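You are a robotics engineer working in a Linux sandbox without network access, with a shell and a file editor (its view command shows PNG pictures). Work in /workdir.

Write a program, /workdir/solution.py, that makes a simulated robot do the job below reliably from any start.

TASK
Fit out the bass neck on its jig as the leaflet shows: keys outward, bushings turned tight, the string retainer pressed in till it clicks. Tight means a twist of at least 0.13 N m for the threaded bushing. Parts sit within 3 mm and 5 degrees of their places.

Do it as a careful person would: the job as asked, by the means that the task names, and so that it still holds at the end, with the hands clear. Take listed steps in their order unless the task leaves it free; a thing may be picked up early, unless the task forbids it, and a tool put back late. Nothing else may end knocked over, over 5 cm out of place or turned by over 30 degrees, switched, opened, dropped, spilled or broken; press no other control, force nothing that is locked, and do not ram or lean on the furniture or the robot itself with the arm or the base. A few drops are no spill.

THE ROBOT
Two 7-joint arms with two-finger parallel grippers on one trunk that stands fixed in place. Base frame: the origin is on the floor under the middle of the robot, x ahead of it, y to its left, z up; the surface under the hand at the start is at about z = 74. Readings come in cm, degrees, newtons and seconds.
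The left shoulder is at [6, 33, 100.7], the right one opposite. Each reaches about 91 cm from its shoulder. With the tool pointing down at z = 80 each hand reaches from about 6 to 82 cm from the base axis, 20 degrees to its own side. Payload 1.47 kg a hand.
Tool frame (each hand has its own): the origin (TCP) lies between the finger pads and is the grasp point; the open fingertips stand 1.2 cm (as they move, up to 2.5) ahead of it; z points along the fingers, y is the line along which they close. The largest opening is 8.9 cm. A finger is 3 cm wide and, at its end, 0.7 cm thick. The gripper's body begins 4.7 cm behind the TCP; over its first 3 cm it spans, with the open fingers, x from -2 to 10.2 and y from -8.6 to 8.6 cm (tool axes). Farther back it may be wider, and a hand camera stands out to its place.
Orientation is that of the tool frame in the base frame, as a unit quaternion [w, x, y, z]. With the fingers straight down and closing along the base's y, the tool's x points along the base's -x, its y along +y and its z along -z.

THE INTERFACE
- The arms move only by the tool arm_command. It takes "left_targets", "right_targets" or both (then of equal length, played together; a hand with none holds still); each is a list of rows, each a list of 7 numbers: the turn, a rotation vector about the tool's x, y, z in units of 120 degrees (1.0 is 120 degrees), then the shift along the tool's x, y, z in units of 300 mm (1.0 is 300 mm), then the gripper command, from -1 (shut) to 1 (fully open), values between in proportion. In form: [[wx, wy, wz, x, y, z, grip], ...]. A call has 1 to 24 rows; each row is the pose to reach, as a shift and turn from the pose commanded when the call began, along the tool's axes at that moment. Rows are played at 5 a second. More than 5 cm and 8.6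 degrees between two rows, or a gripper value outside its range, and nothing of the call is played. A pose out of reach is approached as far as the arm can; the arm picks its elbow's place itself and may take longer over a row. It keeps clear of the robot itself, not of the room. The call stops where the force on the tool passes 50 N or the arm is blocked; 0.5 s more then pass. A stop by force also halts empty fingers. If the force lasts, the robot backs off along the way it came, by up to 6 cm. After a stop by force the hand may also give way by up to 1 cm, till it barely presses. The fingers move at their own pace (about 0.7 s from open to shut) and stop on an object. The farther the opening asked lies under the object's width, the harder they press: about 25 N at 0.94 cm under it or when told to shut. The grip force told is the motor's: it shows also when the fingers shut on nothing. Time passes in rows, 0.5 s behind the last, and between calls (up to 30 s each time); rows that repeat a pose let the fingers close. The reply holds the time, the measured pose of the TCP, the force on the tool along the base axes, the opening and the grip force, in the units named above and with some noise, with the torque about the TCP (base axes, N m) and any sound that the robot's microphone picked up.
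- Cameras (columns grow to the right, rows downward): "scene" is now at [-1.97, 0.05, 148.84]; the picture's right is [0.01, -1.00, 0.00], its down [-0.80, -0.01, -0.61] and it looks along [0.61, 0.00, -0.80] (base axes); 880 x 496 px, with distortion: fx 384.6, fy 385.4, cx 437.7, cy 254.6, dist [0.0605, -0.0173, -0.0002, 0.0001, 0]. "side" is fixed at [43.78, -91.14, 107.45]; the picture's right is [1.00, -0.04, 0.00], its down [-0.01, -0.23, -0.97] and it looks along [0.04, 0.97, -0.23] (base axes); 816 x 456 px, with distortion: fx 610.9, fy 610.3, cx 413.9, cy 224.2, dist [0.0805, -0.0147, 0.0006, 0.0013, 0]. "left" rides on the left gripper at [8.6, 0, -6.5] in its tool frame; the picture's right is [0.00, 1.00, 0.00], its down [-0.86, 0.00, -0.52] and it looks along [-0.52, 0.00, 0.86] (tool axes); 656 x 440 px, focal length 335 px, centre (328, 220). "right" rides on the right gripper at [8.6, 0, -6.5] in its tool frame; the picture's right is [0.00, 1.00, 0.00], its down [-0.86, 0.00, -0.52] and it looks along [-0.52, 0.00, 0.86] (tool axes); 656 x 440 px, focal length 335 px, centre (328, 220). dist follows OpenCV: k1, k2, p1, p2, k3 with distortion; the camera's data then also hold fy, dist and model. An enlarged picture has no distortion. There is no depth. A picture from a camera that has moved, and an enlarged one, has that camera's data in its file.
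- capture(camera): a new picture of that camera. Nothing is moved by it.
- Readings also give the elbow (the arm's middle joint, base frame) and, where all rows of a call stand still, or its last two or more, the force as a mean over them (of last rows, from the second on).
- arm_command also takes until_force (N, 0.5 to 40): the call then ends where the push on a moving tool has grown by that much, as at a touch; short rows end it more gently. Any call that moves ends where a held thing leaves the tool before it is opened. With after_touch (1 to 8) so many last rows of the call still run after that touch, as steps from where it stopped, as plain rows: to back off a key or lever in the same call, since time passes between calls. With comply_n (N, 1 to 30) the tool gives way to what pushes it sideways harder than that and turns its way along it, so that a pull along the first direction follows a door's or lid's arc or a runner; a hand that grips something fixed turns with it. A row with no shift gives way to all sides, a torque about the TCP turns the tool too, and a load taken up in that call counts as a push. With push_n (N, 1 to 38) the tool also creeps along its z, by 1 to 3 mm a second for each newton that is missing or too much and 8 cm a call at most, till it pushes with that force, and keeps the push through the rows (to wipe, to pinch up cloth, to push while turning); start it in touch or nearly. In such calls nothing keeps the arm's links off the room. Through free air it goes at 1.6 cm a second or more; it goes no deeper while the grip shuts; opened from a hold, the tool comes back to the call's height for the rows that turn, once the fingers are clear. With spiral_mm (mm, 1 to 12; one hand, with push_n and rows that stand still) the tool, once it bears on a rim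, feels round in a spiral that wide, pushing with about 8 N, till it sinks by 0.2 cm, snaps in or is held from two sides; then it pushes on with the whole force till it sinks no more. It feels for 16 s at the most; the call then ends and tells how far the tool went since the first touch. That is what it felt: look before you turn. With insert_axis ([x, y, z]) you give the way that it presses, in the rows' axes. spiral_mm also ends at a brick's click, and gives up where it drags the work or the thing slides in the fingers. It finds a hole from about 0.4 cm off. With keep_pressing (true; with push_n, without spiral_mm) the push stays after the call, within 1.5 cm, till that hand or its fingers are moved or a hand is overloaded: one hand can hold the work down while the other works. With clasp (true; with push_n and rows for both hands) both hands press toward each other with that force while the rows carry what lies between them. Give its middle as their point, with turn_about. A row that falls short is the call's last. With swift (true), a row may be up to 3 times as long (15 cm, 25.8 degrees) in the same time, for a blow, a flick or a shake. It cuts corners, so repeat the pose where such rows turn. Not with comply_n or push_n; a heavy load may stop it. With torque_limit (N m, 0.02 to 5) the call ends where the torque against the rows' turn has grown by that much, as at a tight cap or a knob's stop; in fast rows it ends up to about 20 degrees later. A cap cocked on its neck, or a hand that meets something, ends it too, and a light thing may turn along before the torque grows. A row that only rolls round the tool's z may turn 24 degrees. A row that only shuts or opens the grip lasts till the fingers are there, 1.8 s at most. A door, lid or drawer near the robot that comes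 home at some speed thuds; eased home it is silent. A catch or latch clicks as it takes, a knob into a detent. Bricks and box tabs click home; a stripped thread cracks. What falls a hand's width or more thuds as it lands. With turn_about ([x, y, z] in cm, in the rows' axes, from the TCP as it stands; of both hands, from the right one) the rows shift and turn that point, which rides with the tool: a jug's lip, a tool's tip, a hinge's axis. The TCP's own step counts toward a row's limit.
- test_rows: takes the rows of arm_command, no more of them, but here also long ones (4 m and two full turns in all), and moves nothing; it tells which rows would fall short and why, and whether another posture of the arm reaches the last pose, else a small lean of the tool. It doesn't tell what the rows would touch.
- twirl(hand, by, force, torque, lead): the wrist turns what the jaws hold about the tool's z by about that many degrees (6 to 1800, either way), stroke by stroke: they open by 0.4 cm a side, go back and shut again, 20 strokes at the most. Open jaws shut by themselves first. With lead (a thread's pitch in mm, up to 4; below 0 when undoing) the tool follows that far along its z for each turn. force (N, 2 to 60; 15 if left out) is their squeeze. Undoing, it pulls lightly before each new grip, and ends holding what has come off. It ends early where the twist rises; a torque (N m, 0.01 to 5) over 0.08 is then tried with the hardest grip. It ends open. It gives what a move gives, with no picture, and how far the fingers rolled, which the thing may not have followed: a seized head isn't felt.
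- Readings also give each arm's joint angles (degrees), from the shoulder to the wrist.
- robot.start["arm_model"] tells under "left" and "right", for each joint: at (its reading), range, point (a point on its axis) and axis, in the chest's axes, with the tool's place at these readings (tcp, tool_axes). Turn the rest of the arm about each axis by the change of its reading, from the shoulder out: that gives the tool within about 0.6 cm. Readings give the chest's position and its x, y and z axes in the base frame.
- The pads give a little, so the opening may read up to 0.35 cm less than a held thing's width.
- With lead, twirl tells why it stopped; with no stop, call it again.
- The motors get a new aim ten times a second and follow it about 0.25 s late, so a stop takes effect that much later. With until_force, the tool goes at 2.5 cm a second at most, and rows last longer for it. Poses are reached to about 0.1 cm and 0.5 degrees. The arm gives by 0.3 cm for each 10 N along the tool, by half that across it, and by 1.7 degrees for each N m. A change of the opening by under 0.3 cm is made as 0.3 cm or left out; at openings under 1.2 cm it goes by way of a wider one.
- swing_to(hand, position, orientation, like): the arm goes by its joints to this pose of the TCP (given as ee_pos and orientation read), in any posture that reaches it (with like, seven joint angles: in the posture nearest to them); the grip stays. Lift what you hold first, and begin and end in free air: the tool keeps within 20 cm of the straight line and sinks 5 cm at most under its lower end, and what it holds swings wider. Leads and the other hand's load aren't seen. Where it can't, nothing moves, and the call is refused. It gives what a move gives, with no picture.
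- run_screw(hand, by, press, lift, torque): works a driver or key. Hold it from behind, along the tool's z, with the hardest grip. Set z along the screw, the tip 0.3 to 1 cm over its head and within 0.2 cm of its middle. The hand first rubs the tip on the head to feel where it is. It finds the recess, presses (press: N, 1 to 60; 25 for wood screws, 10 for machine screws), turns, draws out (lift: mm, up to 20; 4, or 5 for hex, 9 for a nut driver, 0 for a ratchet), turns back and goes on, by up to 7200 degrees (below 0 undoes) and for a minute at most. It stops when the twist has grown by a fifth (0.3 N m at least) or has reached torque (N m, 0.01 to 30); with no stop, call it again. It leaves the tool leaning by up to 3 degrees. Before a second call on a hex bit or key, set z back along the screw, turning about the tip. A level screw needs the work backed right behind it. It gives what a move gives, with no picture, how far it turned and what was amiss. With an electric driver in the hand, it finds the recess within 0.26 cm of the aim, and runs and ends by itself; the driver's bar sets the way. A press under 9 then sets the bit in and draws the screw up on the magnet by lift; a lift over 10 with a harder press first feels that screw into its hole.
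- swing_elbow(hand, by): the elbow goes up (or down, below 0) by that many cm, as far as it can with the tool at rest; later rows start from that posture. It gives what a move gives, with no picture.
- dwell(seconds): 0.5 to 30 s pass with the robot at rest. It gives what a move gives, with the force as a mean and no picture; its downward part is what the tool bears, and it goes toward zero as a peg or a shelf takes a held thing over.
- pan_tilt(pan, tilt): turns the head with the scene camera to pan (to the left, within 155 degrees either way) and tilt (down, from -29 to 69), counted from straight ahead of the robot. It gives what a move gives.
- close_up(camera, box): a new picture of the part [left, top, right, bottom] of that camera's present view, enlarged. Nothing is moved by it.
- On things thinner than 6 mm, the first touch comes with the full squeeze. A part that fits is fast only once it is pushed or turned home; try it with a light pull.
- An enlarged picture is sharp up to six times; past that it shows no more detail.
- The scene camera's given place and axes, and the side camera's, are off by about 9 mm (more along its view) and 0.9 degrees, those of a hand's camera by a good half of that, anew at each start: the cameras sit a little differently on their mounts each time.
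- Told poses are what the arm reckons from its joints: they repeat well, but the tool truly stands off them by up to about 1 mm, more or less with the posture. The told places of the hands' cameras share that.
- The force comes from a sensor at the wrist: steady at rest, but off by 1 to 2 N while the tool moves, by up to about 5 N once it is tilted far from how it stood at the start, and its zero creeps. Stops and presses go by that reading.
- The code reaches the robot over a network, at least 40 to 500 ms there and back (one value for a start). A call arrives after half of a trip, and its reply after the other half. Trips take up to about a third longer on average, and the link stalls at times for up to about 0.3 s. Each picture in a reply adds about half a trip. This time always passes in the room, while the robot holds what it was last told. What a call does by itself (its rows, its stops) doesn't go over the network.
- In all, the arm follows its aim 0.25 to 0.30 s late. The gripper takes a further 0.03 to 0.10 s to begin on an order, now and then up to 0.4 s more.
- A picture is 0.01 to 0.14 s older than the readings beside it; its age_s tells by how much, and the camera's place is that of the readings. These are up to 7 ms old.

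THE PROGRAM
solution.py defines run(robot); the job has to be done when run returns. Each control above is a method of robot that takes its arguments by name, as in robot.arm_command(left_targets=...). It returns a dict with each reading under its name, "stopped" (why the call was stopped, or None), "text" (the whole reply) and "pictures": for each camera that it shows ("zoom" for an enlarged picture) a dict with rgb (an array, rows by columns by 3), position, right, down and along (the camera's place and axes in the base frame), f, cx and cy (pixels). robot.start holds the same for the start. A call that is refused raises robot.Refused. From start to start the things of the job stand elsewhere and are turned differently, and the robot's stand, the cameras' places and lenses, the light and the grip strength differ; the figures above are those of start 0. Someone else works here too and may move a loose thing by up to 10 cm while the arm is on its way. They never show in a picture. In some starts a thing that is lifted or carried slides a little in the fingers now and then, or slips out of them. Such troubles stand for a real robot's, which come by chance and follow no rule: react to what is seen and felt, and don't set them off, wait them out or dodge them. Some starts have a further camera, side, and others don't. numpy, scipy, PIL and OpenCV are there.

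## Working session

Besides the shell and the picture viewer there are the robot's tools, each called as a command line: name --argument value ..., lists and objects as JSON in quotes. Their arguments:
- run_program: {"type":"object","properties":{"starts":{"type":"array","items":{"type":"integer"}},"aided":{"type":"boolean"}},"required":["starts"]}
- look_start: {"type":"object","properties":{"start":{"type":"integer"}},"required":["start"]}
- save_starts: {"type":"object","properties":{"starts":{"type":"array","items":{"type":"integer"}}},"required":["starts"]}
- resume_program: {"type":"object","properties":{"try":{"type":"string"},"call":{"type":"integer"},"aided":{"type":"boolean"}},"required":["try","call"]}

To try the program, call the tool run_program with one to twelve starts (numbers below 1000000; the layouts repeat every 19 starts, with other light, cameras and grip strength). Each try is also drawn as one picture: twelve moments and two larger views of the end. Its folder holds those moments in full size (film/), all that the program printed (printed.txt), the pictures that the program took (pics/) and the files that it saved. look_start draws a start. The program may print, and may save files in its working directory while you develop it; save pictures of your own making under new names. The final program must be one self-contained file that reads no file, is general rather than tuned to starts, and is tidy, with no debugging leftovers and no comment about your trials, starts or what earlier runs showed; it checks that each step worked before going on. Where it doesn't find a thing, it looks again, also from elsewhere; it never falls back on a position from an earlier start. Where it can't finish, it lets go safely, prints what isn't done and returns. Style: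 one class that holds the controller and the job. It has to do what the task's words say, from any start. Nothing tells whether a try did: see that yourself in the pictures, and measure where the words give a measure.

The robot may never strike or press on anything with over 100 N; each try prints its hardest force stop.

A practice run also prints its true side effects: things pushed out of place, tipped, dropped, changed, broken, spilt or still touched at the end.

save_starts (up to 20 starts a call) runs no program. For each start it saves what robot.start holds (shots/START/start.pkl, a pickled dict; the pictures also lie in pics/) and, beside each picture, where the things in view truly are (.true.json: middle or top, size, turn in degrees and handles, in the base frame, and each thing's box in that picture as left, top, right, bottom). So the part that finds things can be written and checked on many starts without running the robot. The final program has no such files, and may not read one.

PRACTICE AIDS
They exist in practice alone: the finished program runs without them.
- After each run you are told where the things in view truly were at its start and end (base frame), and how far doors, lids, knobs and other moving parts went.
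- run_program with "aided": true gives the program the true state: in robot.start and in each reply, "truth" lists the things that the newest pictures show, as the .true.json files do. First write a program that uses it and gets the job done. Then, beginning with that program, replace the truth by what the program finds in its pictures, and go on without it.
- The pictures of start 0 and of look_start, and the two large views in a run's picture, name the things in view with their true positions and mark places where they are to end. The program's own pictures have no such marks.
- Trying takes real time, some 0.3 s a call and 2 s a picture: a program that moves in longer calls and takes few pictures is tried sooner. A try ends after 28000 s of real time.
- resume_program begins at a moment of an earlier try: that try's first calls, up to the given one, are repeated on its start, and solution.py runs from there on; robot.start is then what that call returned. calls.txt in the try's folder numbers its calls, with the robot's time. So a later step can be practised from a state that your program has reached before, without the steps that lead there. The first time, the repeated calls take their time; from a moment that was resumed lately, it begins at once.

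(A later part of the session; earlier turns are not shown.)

```bash
cd /workdir; cat build.sh; ./lg 36 2>/dev/null | tail -40; wc -l src/*.py
```

```text
#!/bin/sh
# build.sh [dev files]: solution.py = src/*.py + the dev files given
cd /workdir; cat src/*.py "$@" > solution.py; cat src/*.py > lib.py; python3 -c "import solution"
#321 1182s move<centre_nut l n=2 [51.28 18.88 84.88] yaw 179.3 tilt 0.2 w 1.80 F [0.5, -0.1, -0.1] 
 best sight_seat neck [322] sup 0.71 ev 20 [51.29 26.09 76.6 ] yaw -90.3 tilt 0 d [0 0 0. 0 0. -0.31]
 best centre_nut nut [322] sup 1.00 ev 19 [51.3 18.85 78.08] yaw -90.6 tilt 0 d [ 0.02 0.05 0 0. 0 -0.25]
== fit_retainer () call 322
 plan retainer give right w 0.4 o 1.4 lean 0 roll 0 to [37.45 4.98 74.4 ] tilt 180 0.2s
 best inspect retainer [326, 328] sup 0.81 ev 15 [37.69 4.75 74.8 ] yaw -26.0 tilt 90 d [ -0.18 -0.27 -0.4 29.77 -86.38 29.77]
 plan retainer give right w 0.4 o 1.6 lean 0 roll 0 to [37.69 4.75 74.8 ] tilt 90 0.0s
 fit take retainer [331] sup 0.98 ev 9 [37.64 4.65 74.8 ] yaw -25.9 tilt 90 d [ 0 -0.11 0 -0.14 0 0. ]
#332 1201s move<take r n=3 {'uf': 5} [35.5 5.66 76.78] yaw -26.1 tilt 0.4 w 1.56 F [-1.4, 0.0, -0.1] 
#333 1202s grip<take r n=2 [35.53 5.68 76.82] yaw -26.1 tilt 0.4 w 0.40 F [-1.3, -0.3, 0.4] 
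#334 1203s move<take r n=3 [35.57 5.65 77.97] yaw -26.1 tilt 0.4 w 0.40 F [-1.5, -0.5, -1.0] 
#335 1206s move<carry r n=8 [42.89 1.02 85. ] yaw -26.0 tilt 0.2 w 0.40 F [-1.4, -0.2, -0.7] 
#336 1211s move<carry r n=24 [44.05 -1.17 83.71] yaw -159.4 tilt 24.6 w 0.40 F [-1.3, 0.0, -0.5] 
#337 1216s move<carry r n=21 [45.07 -3.06 82.74] yaw 90.0 tilt 45.3 w 0.40 F [-1.6, -0.1, -0.9] 
#338 1217s grip<hand_over l n=2 [ 32.01 44.96 101.99] yaw 119.7 tilt 0.3 w 3.40 F [0.5, -0.2, 0.1] 
#339 1221s swing<hand_over<fetch swing l n=0 [48.01 6.56 89.62] yaw -89.9 tilt 44.9 w 3.40 F [-2.3, -0.8, 0.8] 
#341 1222s move<hand_over l n=3 [45.08 3.44 86.49] yaw -90.1 tilt 44.8 w 3.40 F [-2.2, -0.9, 1.0] 
 best hand_over retainer [340, 342] sup 0.94 ev 11 [45.08 0.02 82.99] yaw 90.8 tilt 44 d [ 0.04 -0.02 -0.02 0.4 -0.5 1.55]
#343 1224s move<hand_over l n=2 {'uf': 4} [45.17 1.64 84.69] yaw -89.3 tilt 44.1 w 3.40 F [-2.4, -0.8, 0.9] 
#344 1226s grip<hand_over l n=2 [45.15 1.65 84.69] yaw -89.2 tilt 44.1 w 1.60 F [-3.0, -0.9, 1.1] 
#345 1227s grip<release r n=2 [44.97 -3.05 82.74] yaw 90.0 tilt 45.3 w 2.40 F [-1.5, 0.0, -0.6] 
#346 1228s move<hand_over r n=3 [44.98 -7.38 86.99] yaw 90.1 tilt 45.1 w 2.40 F [-1.4, 0.1, -1.1] 
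 fit sight_held retainer [348] sup 0.95 ev 5 [45.14 0.03 82.99] yaw 90.8 tilt 44 d [-0.01 0.01 0 0 0. -0.19]
 best sight_held retainer [348] sup 0.98 ev 5 [45.13 0.13 83. ] yaw 92.0 tilt 44 d [ 0.06 0 -0.07 -0.48 0.24 -1.44]
#349 1237s move<carry l n=23 [51.27 21.22 82.79] yaw 179.9 tilt 0.1 w 1.60 F [0.4, -0.1, 0.1] 
 fit sight_held retainer [350] sup 1.00 ev 6 [51.27 21.22 80.44] yaw 0.2 tilt 0 d [ 0 0 0 0. 0 -0.14]
 best sight_held retainer [350] sup 1.00 ev 5 [51.26 21.22 80.43] yaw 1.5 tilt 0 d [0 -0.01 0.01 -0.21 -0.51 -1.47]
 best sight_seat neck [350] sup 0.87 ev 12 [51.28 26.09 76.6 ] yaw -90.1 tilt 0 d [-0.01 0 0 0. 0 -0.06]
#351 1239s move<lower l n=2 [51.33 21.2 82.36] yaw 179.5 tilt 0.1 w 1.60 F [0.3, -0.2, 0.1] 
#352 1241s move<lower l n=8 {'uf': 10} [51.29 21.15 81.14] yaw 179.5 tilt 0.1 w 1.60 F [-3.6, 0.8, 8.2] 
 -> lower 0.079
#353 1242s grip<release l n=2 [51.31 21.21 81.2 ] yaw 179.5 tilt 0.1 w 2.12 F [0.8, 1.0, 2.2] 
#354 1244s move<press l n=2 [51.26 21.18 83.6 ] yaw 179.5 tilt 0.1 w 2.16 F [0.5, -0.1, -0.1] 
#355 1245s grip<press l n=2 [51.26 21.17 83.59] yaw 179.5 tilt 0.1 w 0.00 F [0.5, 0.0, -0.2] 
#356 1246s move<press l n=3 [51.35 21.15 82.56] yaw -180.0 tilt 0.0 w 0.00 F [0.7, -0.1, 0.3] 
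#357 1252s press l n=24 {'uf': 30} [51.43 21.14 81.59] yaw 180.0 tilt 0.3 w 0.00 F [-6.9, 1.4, 21.0] 
 {'heard': 'snap'}
#358 1253s move<press l n=2 [51.15 21.24 83.42] yaw 180.0 tilt 0.4 w 0.00 F [0.8, 0.1, -0.4] 
 -> press 0.03
The neck is fitted out.
  100 src/a_geometry.py
  194 src/b_shapes.py
  314 src/c_vision.py
   89 src/c_zgrasps.py
  192 src/d_motion.py
  124 src/e_finding.py
  344 src/f_handling.py
  175 src/g_job.py
 1532 total
```

```bash
cd /workdir; cp -r src src_v3; ./build.sh; wc solution.py; awk 'length>120' solution.py; grep -n -i "open(\|pickle\|debug\|start [0-9]\|trial\|LOG\b" solution.py | head
```

```text
 1532  9847 82368 solution.py
235:    lies as a rule, after a fall and propped on something, and the mix of log colours that marks it out.
454:    """How far small spots stand out from their surroundings in a mix of the log colours, 0 to 1."""
459:        total += valid * np.tanh(4 * cv2.morphologyEx(np.log(image + 1) @ tint, cv2.MORPH_TOPHAT, disc)) ** 2
1266:    def move_into_the_open(self, thing, goals=()):
1277:                self.move_into_the_open(thing)
1392:            self.move_into_the_open(neck, goals)
```

```bash
cd /workdir; sed -n 1,420p solution.py
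```

```text
"""Fit out a bass neck on its jig: machine heads, neck, bushings, nut and string retainer.

Lengths are in cm, angles in degrees, and poses are 4 x 4 matrices. Every part has a small edge
model. The hand cameras are calibrated on the jig, parts are found by matching their models to
the pictures, and each part is measured again in the fingers before it is put in.
"""
from collections import Counter
from contextlib import suppress
from functools import partial
from itertools import islice, product
from types import SimpleNamespace

import cv2
import numpy as np
from numpy.linalg import inv, norm
from scipy import fft
from scipy.optimize import least_squares
from scipy.spatial import ConvexHull, KDTree
from scipy.spatial.transform import Rotation

TABLE = 74.0
HANDS = ("left", "right")
SIDE = {"left": 1, "right": -1}
OTHER = {"left": "right", "right": "left"}
SHOULDER = {hand: np.array([6, 33 * SIDE[hand], 100.7]) for hand in HANDS}
KEEP_OFF = 10.0  # the least level distance of a wrist or hand camera from the other shoulder
WIDE_OPEN = 8.88
TRIES = 10  # how often a step is begun before it is given up
FAULTS = (RuntimeError, ValueError, LookupError)  # a failed check, or a fit that finds nothing to work on
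FREE_AIR = 14.0  # the TCP's height over the table at which the fingers clear all the work
TWIST = 0.2  # the twist in N m at which a bushing counts as tight, with a margin over the 0.13 asked for
SWAY = 0.08  # how far the tool may truly stand off its told place
GIVE = 0.03  # how far the arm gives along the tool for each newton


# ---------------------------------------------------------------------------------- poses

def pose(x=0.0, y=0.0, z=0.0, yaw=0.0, pitch=0.0, roll=0.0):
    result = np.eye(4)
    result[:3, :3] = Rotation.from_euler("ZYX", [yaw, pitch, roll], degrees=True).as_matrix()
    result[:3, 3] = x, y, z
    return result


def step(vector):
    """The pose given by a shift and a rotation vector."""
    result = np.eye(4)
    result[:3, :3] = cv2.Rodrigues(np.radians(np.asarray(vector[3:], float)))[0]
    result[:3, 3] = vector[:3]
    return result


def between(a, b):
    """The shift and rotation vector that lead from pose a to pose b, in the axes of a."""
    change = inv(a) @ b
    return np.r_[change[:3, 3], Rotation.from_matrix(change[:3, :3]).as_rotvec(degrees=True)]


def apply(frame, points):
    return np.asarray(points, float) @ frame[:3, :3].T + frame[:3, 3]


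def moved(frame, x=0.0, y=0.0, z=0.0):
    """The pose shifted along the base axes."""
    result = frame.copy()
    result[:3, 3] += x, y, z
    return result


def at_height(frame, z):
    return moved(frame, z=z - frame[2, 3])


def downward(x, y, z, yaw):
    """A tool pose with the fingers down; at yaw 0 the camera is on the robot's side."""
    return pose(x, y, z, yaw, pitch=180)


def yaw_of(frame):
    return np.degrees(np.arctan2(-frame[0, 1], frame[1, 1]))


def tilt_of(frame):
    """How far a thing's z is off the vertical."""
    return angle(frame[:3, 2], [0, 0, 1])


def wrap(angle, period=360):
    return (angle + period / 2) % period - period / 2


def angle(a, b):
    return np.degrees(np.arccos(np.clip(np.dot(a, b) / norm(a) / norm(b), -1, 1)))


def apart(a, b):
    """The level distance of two poses."""
    return norm(a[:2, 3] - b[:2, 3])


# --------------------------------------------------------------------------------- shapes

def circle(radius, x=0.0, y=0.0, count=24):
    turn = np.arange(count) * 2 * np.pi / count
    return np.c_[x + radius * np.sin(turn), y + radius * np.cos(turn)]


def hexagon(across_flats):
    return circle(across_flats / np.sqrt(3), count=6)


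def rectangle(length, width, x=0.0, y=0.0):
    return np.array([[-1, -1], [1, -1], [1, 1], [-1, 1]]) * [length / 2, width / 2] + [x, y]


def level(outline, *heights):
    """The corners of an outline at each of the heights."""
    return np.vstack([np.c_[outline, np.full(len(outline), z)] for z in heights])


def make_shape(solids, loops=(), lines=(), spacing=0.25, creases=True):
    """Sample the edges of convex solids, and of loops and lines drawn on their top faces."""
    edges = []
    for corners in solids:
        hull = ConvexHull(corners)
        for face, neighbours in enumerate(hull.neighbors):
            for corner, other in enumerate(neighbours):
                normals = hull.equations[[face, other], :3]
                if face < other and angle(*normals) > 2:
                    edges.append((*corners[np.delete(hull.simplices[face], corner)], *normals))
    up = np.array([0.0, 0.0, 1.0])
    for loop in loops:
        edges += [(a, b, up, up) for a, b in zip(loop, np.roll(loop, -1, axis=0))]
    for line in lines:
        edges += [(a, b, up, up) for a, b in zip(line[:-1], line[1:])]
    samples = []
    for a, b, first, second in edges:
        a, b = np.array(a, float), np.array(b, float)
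        count = int(np.ceil(norm(b - a) / spacing))
        crisp = creases and not 1 < angle(first, second) < 35
        samples += [(*(a + (b - a) * (i + 0.5) / count), *(b - a) / norm(b - a), *first, *second,
                     crisp, norm(b - a) / count) for i in range(count)]
    samples = np.array(samples)
    planes = [np.unique(ConvexHull(corners).equations.round(4), axis=0) for corners in solids]
    return SimpleNamespace(points=samples[:, 0:3], tangents=samples[:, 3:6], planes=planes,
                           normals=samples[:, 6:12].reshape(-1, 2, 3), crisp=samples[:, 12] > 0,
                           lengths=samples[:, 13], solids=solids, corners=np.vstack(solids))


# The jig and the neck have their origin amid the four pockets or holes, with x toward the heel.
POSTS = [(-2.5, 2.5), (2.5, 2.5), (-2.5, -2.5), (2.5, -2.5)]
PLATE_TOP, POCKET_FLOOR = 1.7, 1.2
BODY_TOP, POST_TOP, BARREL = 1.4, 4.88, 0.79
HEADSTOCK_TOP, SLOT_FLOOR, FRETBOARD_TOP = 1.41, 1.48, 2.12
NECK_SEAT = POCKET_FLOOR + BODY_TOP
RETAINER_HOLE, NUT_SLOT, NECK_BALANCE, CRADLE = 4.91, 7.22, 17.3, 39.0


def jig_shape():
    solids = [level(rectangle(11.97, 9.18), 0, PLATE_TOP), level(rectangle(37.2, 7.54, 24.4), 0, 1.2),
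              level(rectangle(3.96, 6.3, CRADLE), 1.2, NECK_SEAT),
              *(level(rectangle(3.96, 0.7, CRADLE, y), 1.2, 3.45) for y in (-3.43, 3.43))]
    pockets = [level(rectangle(3.08, 2.48, x, y), PLATE_TOP) for x, y in POSTS]
    screws = [level(circle(0.33, x, y, 12), 1.3) for x in (7.9, 42.02) for y in (-2.78, 2.78)]
    return make_shape(solids, pockets + screws, spacing=0.4)


def neck_shape():
    frets = 7.58 + 53.32 * (1 - 2 ** (-np.arange(19) / 12))
    fretboard = np.array([(7.56, -2.19), (43, -2.74), (43, 2.74), (7.56, 2.19)])
    half = np.array([(-6.4, 2.4), (-6.35, 2.8), (-6.05, 3.22), (-4.6, 4.06), (-3.7, 4.31), (3.6, 4.08),
                     (4.4, 3.86), (5, 3.38), (6, 2.3)])
    solids = [level(np.r_[half, half * [1, -1]], 0, 1.38), level(fretboard, 1.45, FRETBOARD_TOP),
              level(rectangle(0.54, 4.38, 6.62), 1.45, FRETBOARD_TOP)]
    holes = [level(circle(0.74, x, y, 20), HEADSTOCK_TOP) for x, y in POSTS]
    holes.append(level(circle(0.21, RETAINER_HOLE, 0, 10), HEADSTOCK_TOP))
    dots = [level(circle(0.325, frets[n - 1:n + 1].mean(), y, 10), FRETBOARD_TOP)
            for n, y in ((3, 0), (5, 0), (7, 0), (9, 0), (12, -0.9), (12, 0.9), (15, 0), (17, 0))]
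    wires = [[(x + side, -1.9, 2.17), (x + side, 1.9, 2.17)] for x in frets[1:] for side in (-0.105, 0.105)]
    return make_shape(solids, holes + dots, wires, spacing=0.5)


def head_shape():
    """A machine head: origin under the post, key along -y."""
    turn = np.arange(28) * 2 * np.pi / 28
    radius = 1.207 - 0.065 * np.cos(2 * turn) - 0.064 * np.cos(3 * turn)
    face, rim = (np.c_[r * np.sin(turn), -4.189 - r * np.cos(turn)] for r in (radius, radius + 0.167))
    body = np.r_[level(rectangle(2.98, 2.39), 0.15), level(rectangle(2.93, 2.35), 1.37)]
    cap = np.r_[level(circle(0.453), 4.758), level(circle(0.358), POST_TOP)]
    shaft = level(circle(0.298, 0, 0.975, 16), -3.3, -1.0)[:, [0, 2, 1]]
    key = np.r_[level(face, 0.72, 1.226), level(rim, 0.97, 1.032)]
    slot = [[(x, -0.3, POST_TOP), (x, 0.3, POST_TOP)] for x in (-0.06, 0.06)]
    return make_shape([body, level(circle(0.673), 1.0, 1.8), level(circle(0.45), 1.0, 4.76), cap, shaft, key],
                      lines=slot)


def bushing_shape():
    """A bushing: origin under the barrel, two flats facing x."""
    return make_shape([level(circle(0.652), 0, BARREL), level(circle(1.064), BARREL, 0.911),
                       np.r_[level(hexagon(1.716), 0.911, 1.495), level(hexagon(1.58), 1.6)]],
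                      [level(hexagon(0.851), 1.6)], spacing=0.2)


def nut_shape():
    """The nut: origin under its middle, with four string marks across its top."""
    marks = [level(rectangle(0.61, 0.26, 0, y), 1.1, 1.205) for y in (-1.65, -0.55, 0.55, 1.65)]
    return make_shape([level(rectangle(0.6, 4.4), 0, 1.2), *marks], spacing=0.2)


def retainer_shape():
    """The string retainer: origin in the middle of its head, pin along -z."""
    return make_shape([np.r_[level(circle(0.8), -0.35, 0.3), level(circle(0.7), -0.4, 0.4)],
                       level(circle(0.5), -0.7, -0.4),
                       np.r_[level(circle(0.2, count=12), -1.5, -0.7), level(circle(0.12, count=12), -1.6)]],
                      spacing=0.12, creases=False)


SHAPES = {"jig": jig_shape(), "neck": neck_shape(), "head": head_shape(), "bushing": bushing_shape(),
          "nut": nut_shape(), "retainer": retainer_shape(),
          "board": make_shape([level(rectangle(21, 4), 0, 0.8)], spacing=0.5)}
WORK_AREA = np.array([(-29, -20.5, 0), (51, 25, 0)])  # the bench round the jig, in the jig's axes


def settled(kind, frame):
    """The pose raised or lowered so that the thing lies on the table."""
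    lowest = apply(frame, SHAPES[kind].corners)[:, 2].min() if tilt_of(frame) > 1 else frame[2, 3]
    return moved(frame, z=TABLE - lowest)


def loose_kind(kind, count, least, turn, symmetry, span, usual=((0, 0),), fallen=(), propped=(), tint=None):
    """What the search needs to know of a kind of thing.

    These are: how many there are, the least score of a match, the step of the turns to try, the turn
    that leaves it looking the same, the height of a close picture, the (pitch, roll) of the ways that it
    lies as a rule, after a fall and propped on something, and the mix of log colours that marks it out.
    """
    usual, fallen, propped = ([settled(kind, pose(pitch=pitch, roll=roll)) for pitch, roll in ways]
                              for ways in (usual, fallen, propped))
    return SimpleNamespace(count=count, least=least, turn=turn, symmetry=symmetry, span=span, usual=usual,
                           restings=usual + fallen, ways=usual + fallen + propped, tint=tint)


LOOSE = {"neck": loose_kind("neck", 1, 0.45, 3, 360, 20),
         "board": loose_kind("board", 1, 0.7, 3, 180, 20),
         "head": loose_kind("head", 4, 0.4, 5, 360, 12,
                            fallen=[(90, 0), (-90, 0), (106, 0), (-106, 0), (0, -90), (0, -102), (0, 140)],
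                            propped=[(20, 0), (-20, 0), (0, 20), (0, -20)]),
         "bushing": loose_kind("bushing", 4, 0.4, 10, 60, 5, fallen=[(95, 0), (180, 0), (67, 0)], tint=(0.7, 0.3, -1)),
         "nut": loose_kind("nut", 1, 0.36, 5, 180, 6, fallen=[(90, 0), (180, 0)], tint=(0, 0, 1)),
         "retainer": loose_kind("retainer", 1, 0.33, 10, 10, 5, [(90, 0), (180, 0), (62, 0)], tint=(0, -1.3, 0))}
LEVELS = (0, 1.4, 4.3)  # the heights of the table, the jig and the fitted neck


def points_of(thing):
    return apply(thing.pose, SHAPES[thing.kind].points)


def off_table(kind, frame):
    """How far the thing's lowest point is over the table; zero where it rests on the table."""
    gap = frame[2, 3] - settled(kind, frame)[2, 3]
    return gap if gap > 0.3 else 0.0


def head_seat(x, y):
    return pose(x, y, POCKET_FLOOR, 0 if y < 0 else 180)


def seated_heads(jig):
    """Points on the four machine heads as they are to sit in the jig."""
    return np.vstack([apply(jig @ head_seat(x, y), SHAPES["head"].points) for x, y in POSTS])


CAMERA_MOUNT = pose(8.63, 0, -6.48, pitch=-31.15) @ pose(yaw=90)


def tip_ahead(opening):
    """How far the fingertips stand ahead of the TCP."""
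    return np.interp(opening, [0, 1.07, 2.2, 3.6, 5.28, 7.08, 8.87], [2.45, 2.5, 2.48, 2.39, 2.2, 1.79, 1.2])


def hand_boxes(opening):
    """The hand as boxes (low corner, high corner) in the tool frame, the fingers first."""
    tip, inner = tip_ahead(opening), opening / 2
    boxes = []
    for half, thickness, near, far in ((1.5, 0.75, 0, 3.5), (0.9, 1.4, 0.75, 3.5), (1.5, 3, 3.5, 5), (1.5, 4.2, 5, 8)):
        boxes += [[(-half, inner, tip - far), (half, inner + thickness, tip - near)],
                  [(-half, -inner - thickness, tip - far), (half, -inner, tip - near)]]
    return np.array(boxes + [[(-2, -5, -12), (10.5, 5, -4.7)]])


def box_planes(low, high):
    return np.c_[np.r_[np.eye(3), -np.eye(3)], np.r_[-np.asarray(high), low]]


# --------------------------------------------------------------------------------- vision

def project(view, points):
    """Pixels of points given in the camera's axes."""
    return view.f * points[..., :2] / np.maximum(points[..., 2:], 0.5) + view.centre


def screened(points, eye, solids, margin):
    """Which points lie in or behind convex solids, grown by the margin, as seen from the eye."""
    hidden = np.zeros(len(points), bool)
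    for planes in solids:
        outside = points @ planes[:, :3].T + planes[:, 3] - margin
        rate = (eye - points) @ planes[:, :3].T + 1e-9
        crossing = -outside / rate
        enter = np.where(rate < 0, crossing, 0).max(axis=1)
        hidden |= np.maximum(enter, 0) < np.where(rate > 0, crossing, 1).min(axis=1)
    return hidden


def outline_from(shape, eye):
    """Which edge samples show from the eye, given in the shape's axes."""
    facing = np.einsum("nkj,nj->nk", shape.normals, eye - shape.points) > 0
    shown = (facing[:, 0] != facing[:, 1]) | (facing.all(axis=1) & shape.crisp)
    shown[shown] = ~screened(shape.points[shown], eye, shape.planes, -0.02)
    return shown


def in_sight(view, points, others=()):
    """Which points (base axes) lie in the picture, clear of the fingers and of other things."""
    pixels = project(view, apply(inv(view.camera), points))
    seen = (pixels > 6).all(axis=1) & (pixels < np.array(view.rgb.shape[1::-1]) - 6).all(axis=1)
    for frame, solids, margin in [(view.tool, view.fingers, 0.12), *others]:
        local = inv(frame)
        seen[seen] = ~screened(apply(local, points[seen]), apply(local, view.camera[:3, 3]), solids, margin)
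    return seen


def find_edges(view, pixels, tangents, reach):
    """Search across each edge sample: the edge's offset, normal and strength, in pixels."""
    normals = tangents[:, ::-1] * [-1, 1]
    offsets = np.arange(-reach - 1.0, reach + 2.0)
    grid = (pixels[:, None, None] + normals[:, None, None] * offsets[:, None, None]
            + tangents[:, None, None] * np.array([-2.0, 0.0, 2.0])[:, None])
    grid = grid.astype(np.float32).reshape(len(pixels), -1, 2)
    profile = cv2.remap(view.soft, grid, None, cv2.INTER_LINEAR, borderMode=cv2.BORDER_REPLICATE)
    slope = norm(np.gradient(profile.reshape(len(pixels), -1, 3, 3).mean(axis=2), axis=1), axis=2)
    middle = slope[:, 1:-1]
    peaks = middle * (middle >= slope[:, :-2]) * (middle >= slope[:, 2:])
    merit = np.sqrt(peaks) * np.exp(-(offsets[1:-1] / reach) ** 2)
    best, index = merit.argmax(axis=1) + 1, np.arange(len(pixels))
    before, peak, after = (slope[index, best + i] for i in (-1, 0, 1))
    fraction = np.clip(0.5 * (before - after) / (before - 2 * peak + after - 1e-9), -1, 1)
    strength = np.clip((peak - 0.08) / 0.25, 0, 1) * (merit.max(axis=1) > 0)
    return offsets[best] + fraction, normals, strength


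def align(views, shape, placing, spread, reach, others=()):
    """Fit parameters to the edges in the views.

    placing(parameters, number) gives the shape's pose in the base frame as that view sees it, spread
    is each parameter's expected size and reach the farthest that an edge may be off, in cm. Returns
    the parameters, the length of the model's edges in sight and the share that the pictures bear out.
    """
    spread = np.asarray(spread, float)
    values = np.zeros(len(spread))
    for distance in [*np.geomspace(reach, 0.06, 6), 0.06]:
        errors, slopes, weights, lengths, scales = [], [], [], [], []
        for number, view in enumerate(views):
            frame = placing(values, number)
            shown = outline_from(shape, apply(inv(frame), view.camera[:3, 3]))
            shown[shown] = in_sight(view, apply(frame, shape.points[shown]), others)
            if shown.sum() < 6:
                continue
            points, to_camera = shape.points[shown], inv(view.camera)
            pixels = project(view, apply(to_camera @ frame, points))
            tangents = project(view, apply(to_camera @ frame, points + 0.01 * shape.tangents[shown])) - pixels
            tangents /= norm(tangents, axis=1, keepdims=True) + 1e-9
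            scale = view.f / np.median(apply(to_camera @ frame, points)[:, 2])
            search = int(max(2, round(distance * scale)))
            offsets, normals, strength = find_edges(view, pixels, tangents, search)
            shifted = [project(view, apply(to_camera @ placing(values + change, number), points)) - pixels
                       for change in 1e-2 * np.eye(len(values))]
            errors.append(offsets)
            slopes.append(100 * np.einsum("knj,nj->nk", np.array(shifted), normals))
            lengths.append(shape.lengths[shown])
            weights.append(strength * lengths[-1] / 0.25)
            scales.append(np.full(len(points), max(0.7, search / 4)))
        if not errors:
            return values, 0.0, 0.0
        errors, slopes, weights, lengths, scales = map(np.concatenate, (errors, slopes, weights, lengths, scales))
        change = np.zeros(len(values))
        for _ in range(8):
            trust = weights / (scales ** 2 + (errors - slopes @ change) ** 2)
            change = np.linalg.solve(slopes.T @ (slopes * trust[:, None]) + np.diag(spread ** -2),
                                     slopes.T @ (trust * errors) - values / spread ** 2)
        values = values + change
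    borne_out = 0.25 * np.sum(weights * (np.abs(errors - slopes @ change) < 2 * scales))
    return values, lengths.sum(), borne_out / lengths.sum()


ON_TABLE, ANYHOW = (1, 1, 0, 0, 0, 20), (1, 1, 1, 20, 20, 20)


def refine(views, kind, frame, spread=ON_TABLE, reach=0.3, others=(), axes=None, sway=0.0):
    """Fit a thing's pose to the views.

    The spread applies along the axes given, else the base's. Sway is how far each camera may stand
    off its told place. The fit's support is the share of the thing's edges that the pictures bear
    out; its evidence is the length of those edges less the length of the others.
    """
    free = np.flatnonzero(spread)
    pivot = moved(np.eye(4), *frame[:3, 3]) if axes is None else axes
    rest = inv(pivot) @ frame

    def placing(values, number=None):
        vector = np.zeros(6)
        vector[free] = values[:len(free)]
        placed = pivot @ step(vector) @ rest
        if not sway or number is None:
            return placed
        return moved(placed, *views[number].camera[:3, :2] @ values[len(free):].reshape(-1, 2)[number])

    sizes = [*np.asarray(spread)[free], *([sway] * 2 * len(views) if sway else [])]
    values, length, support = align(views, SHAPES[kind], placing, sizes, reach, others)
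    return SimpleNamespace(pose=placing(values), support=support, evidence=length * (2 * support - 1))
```

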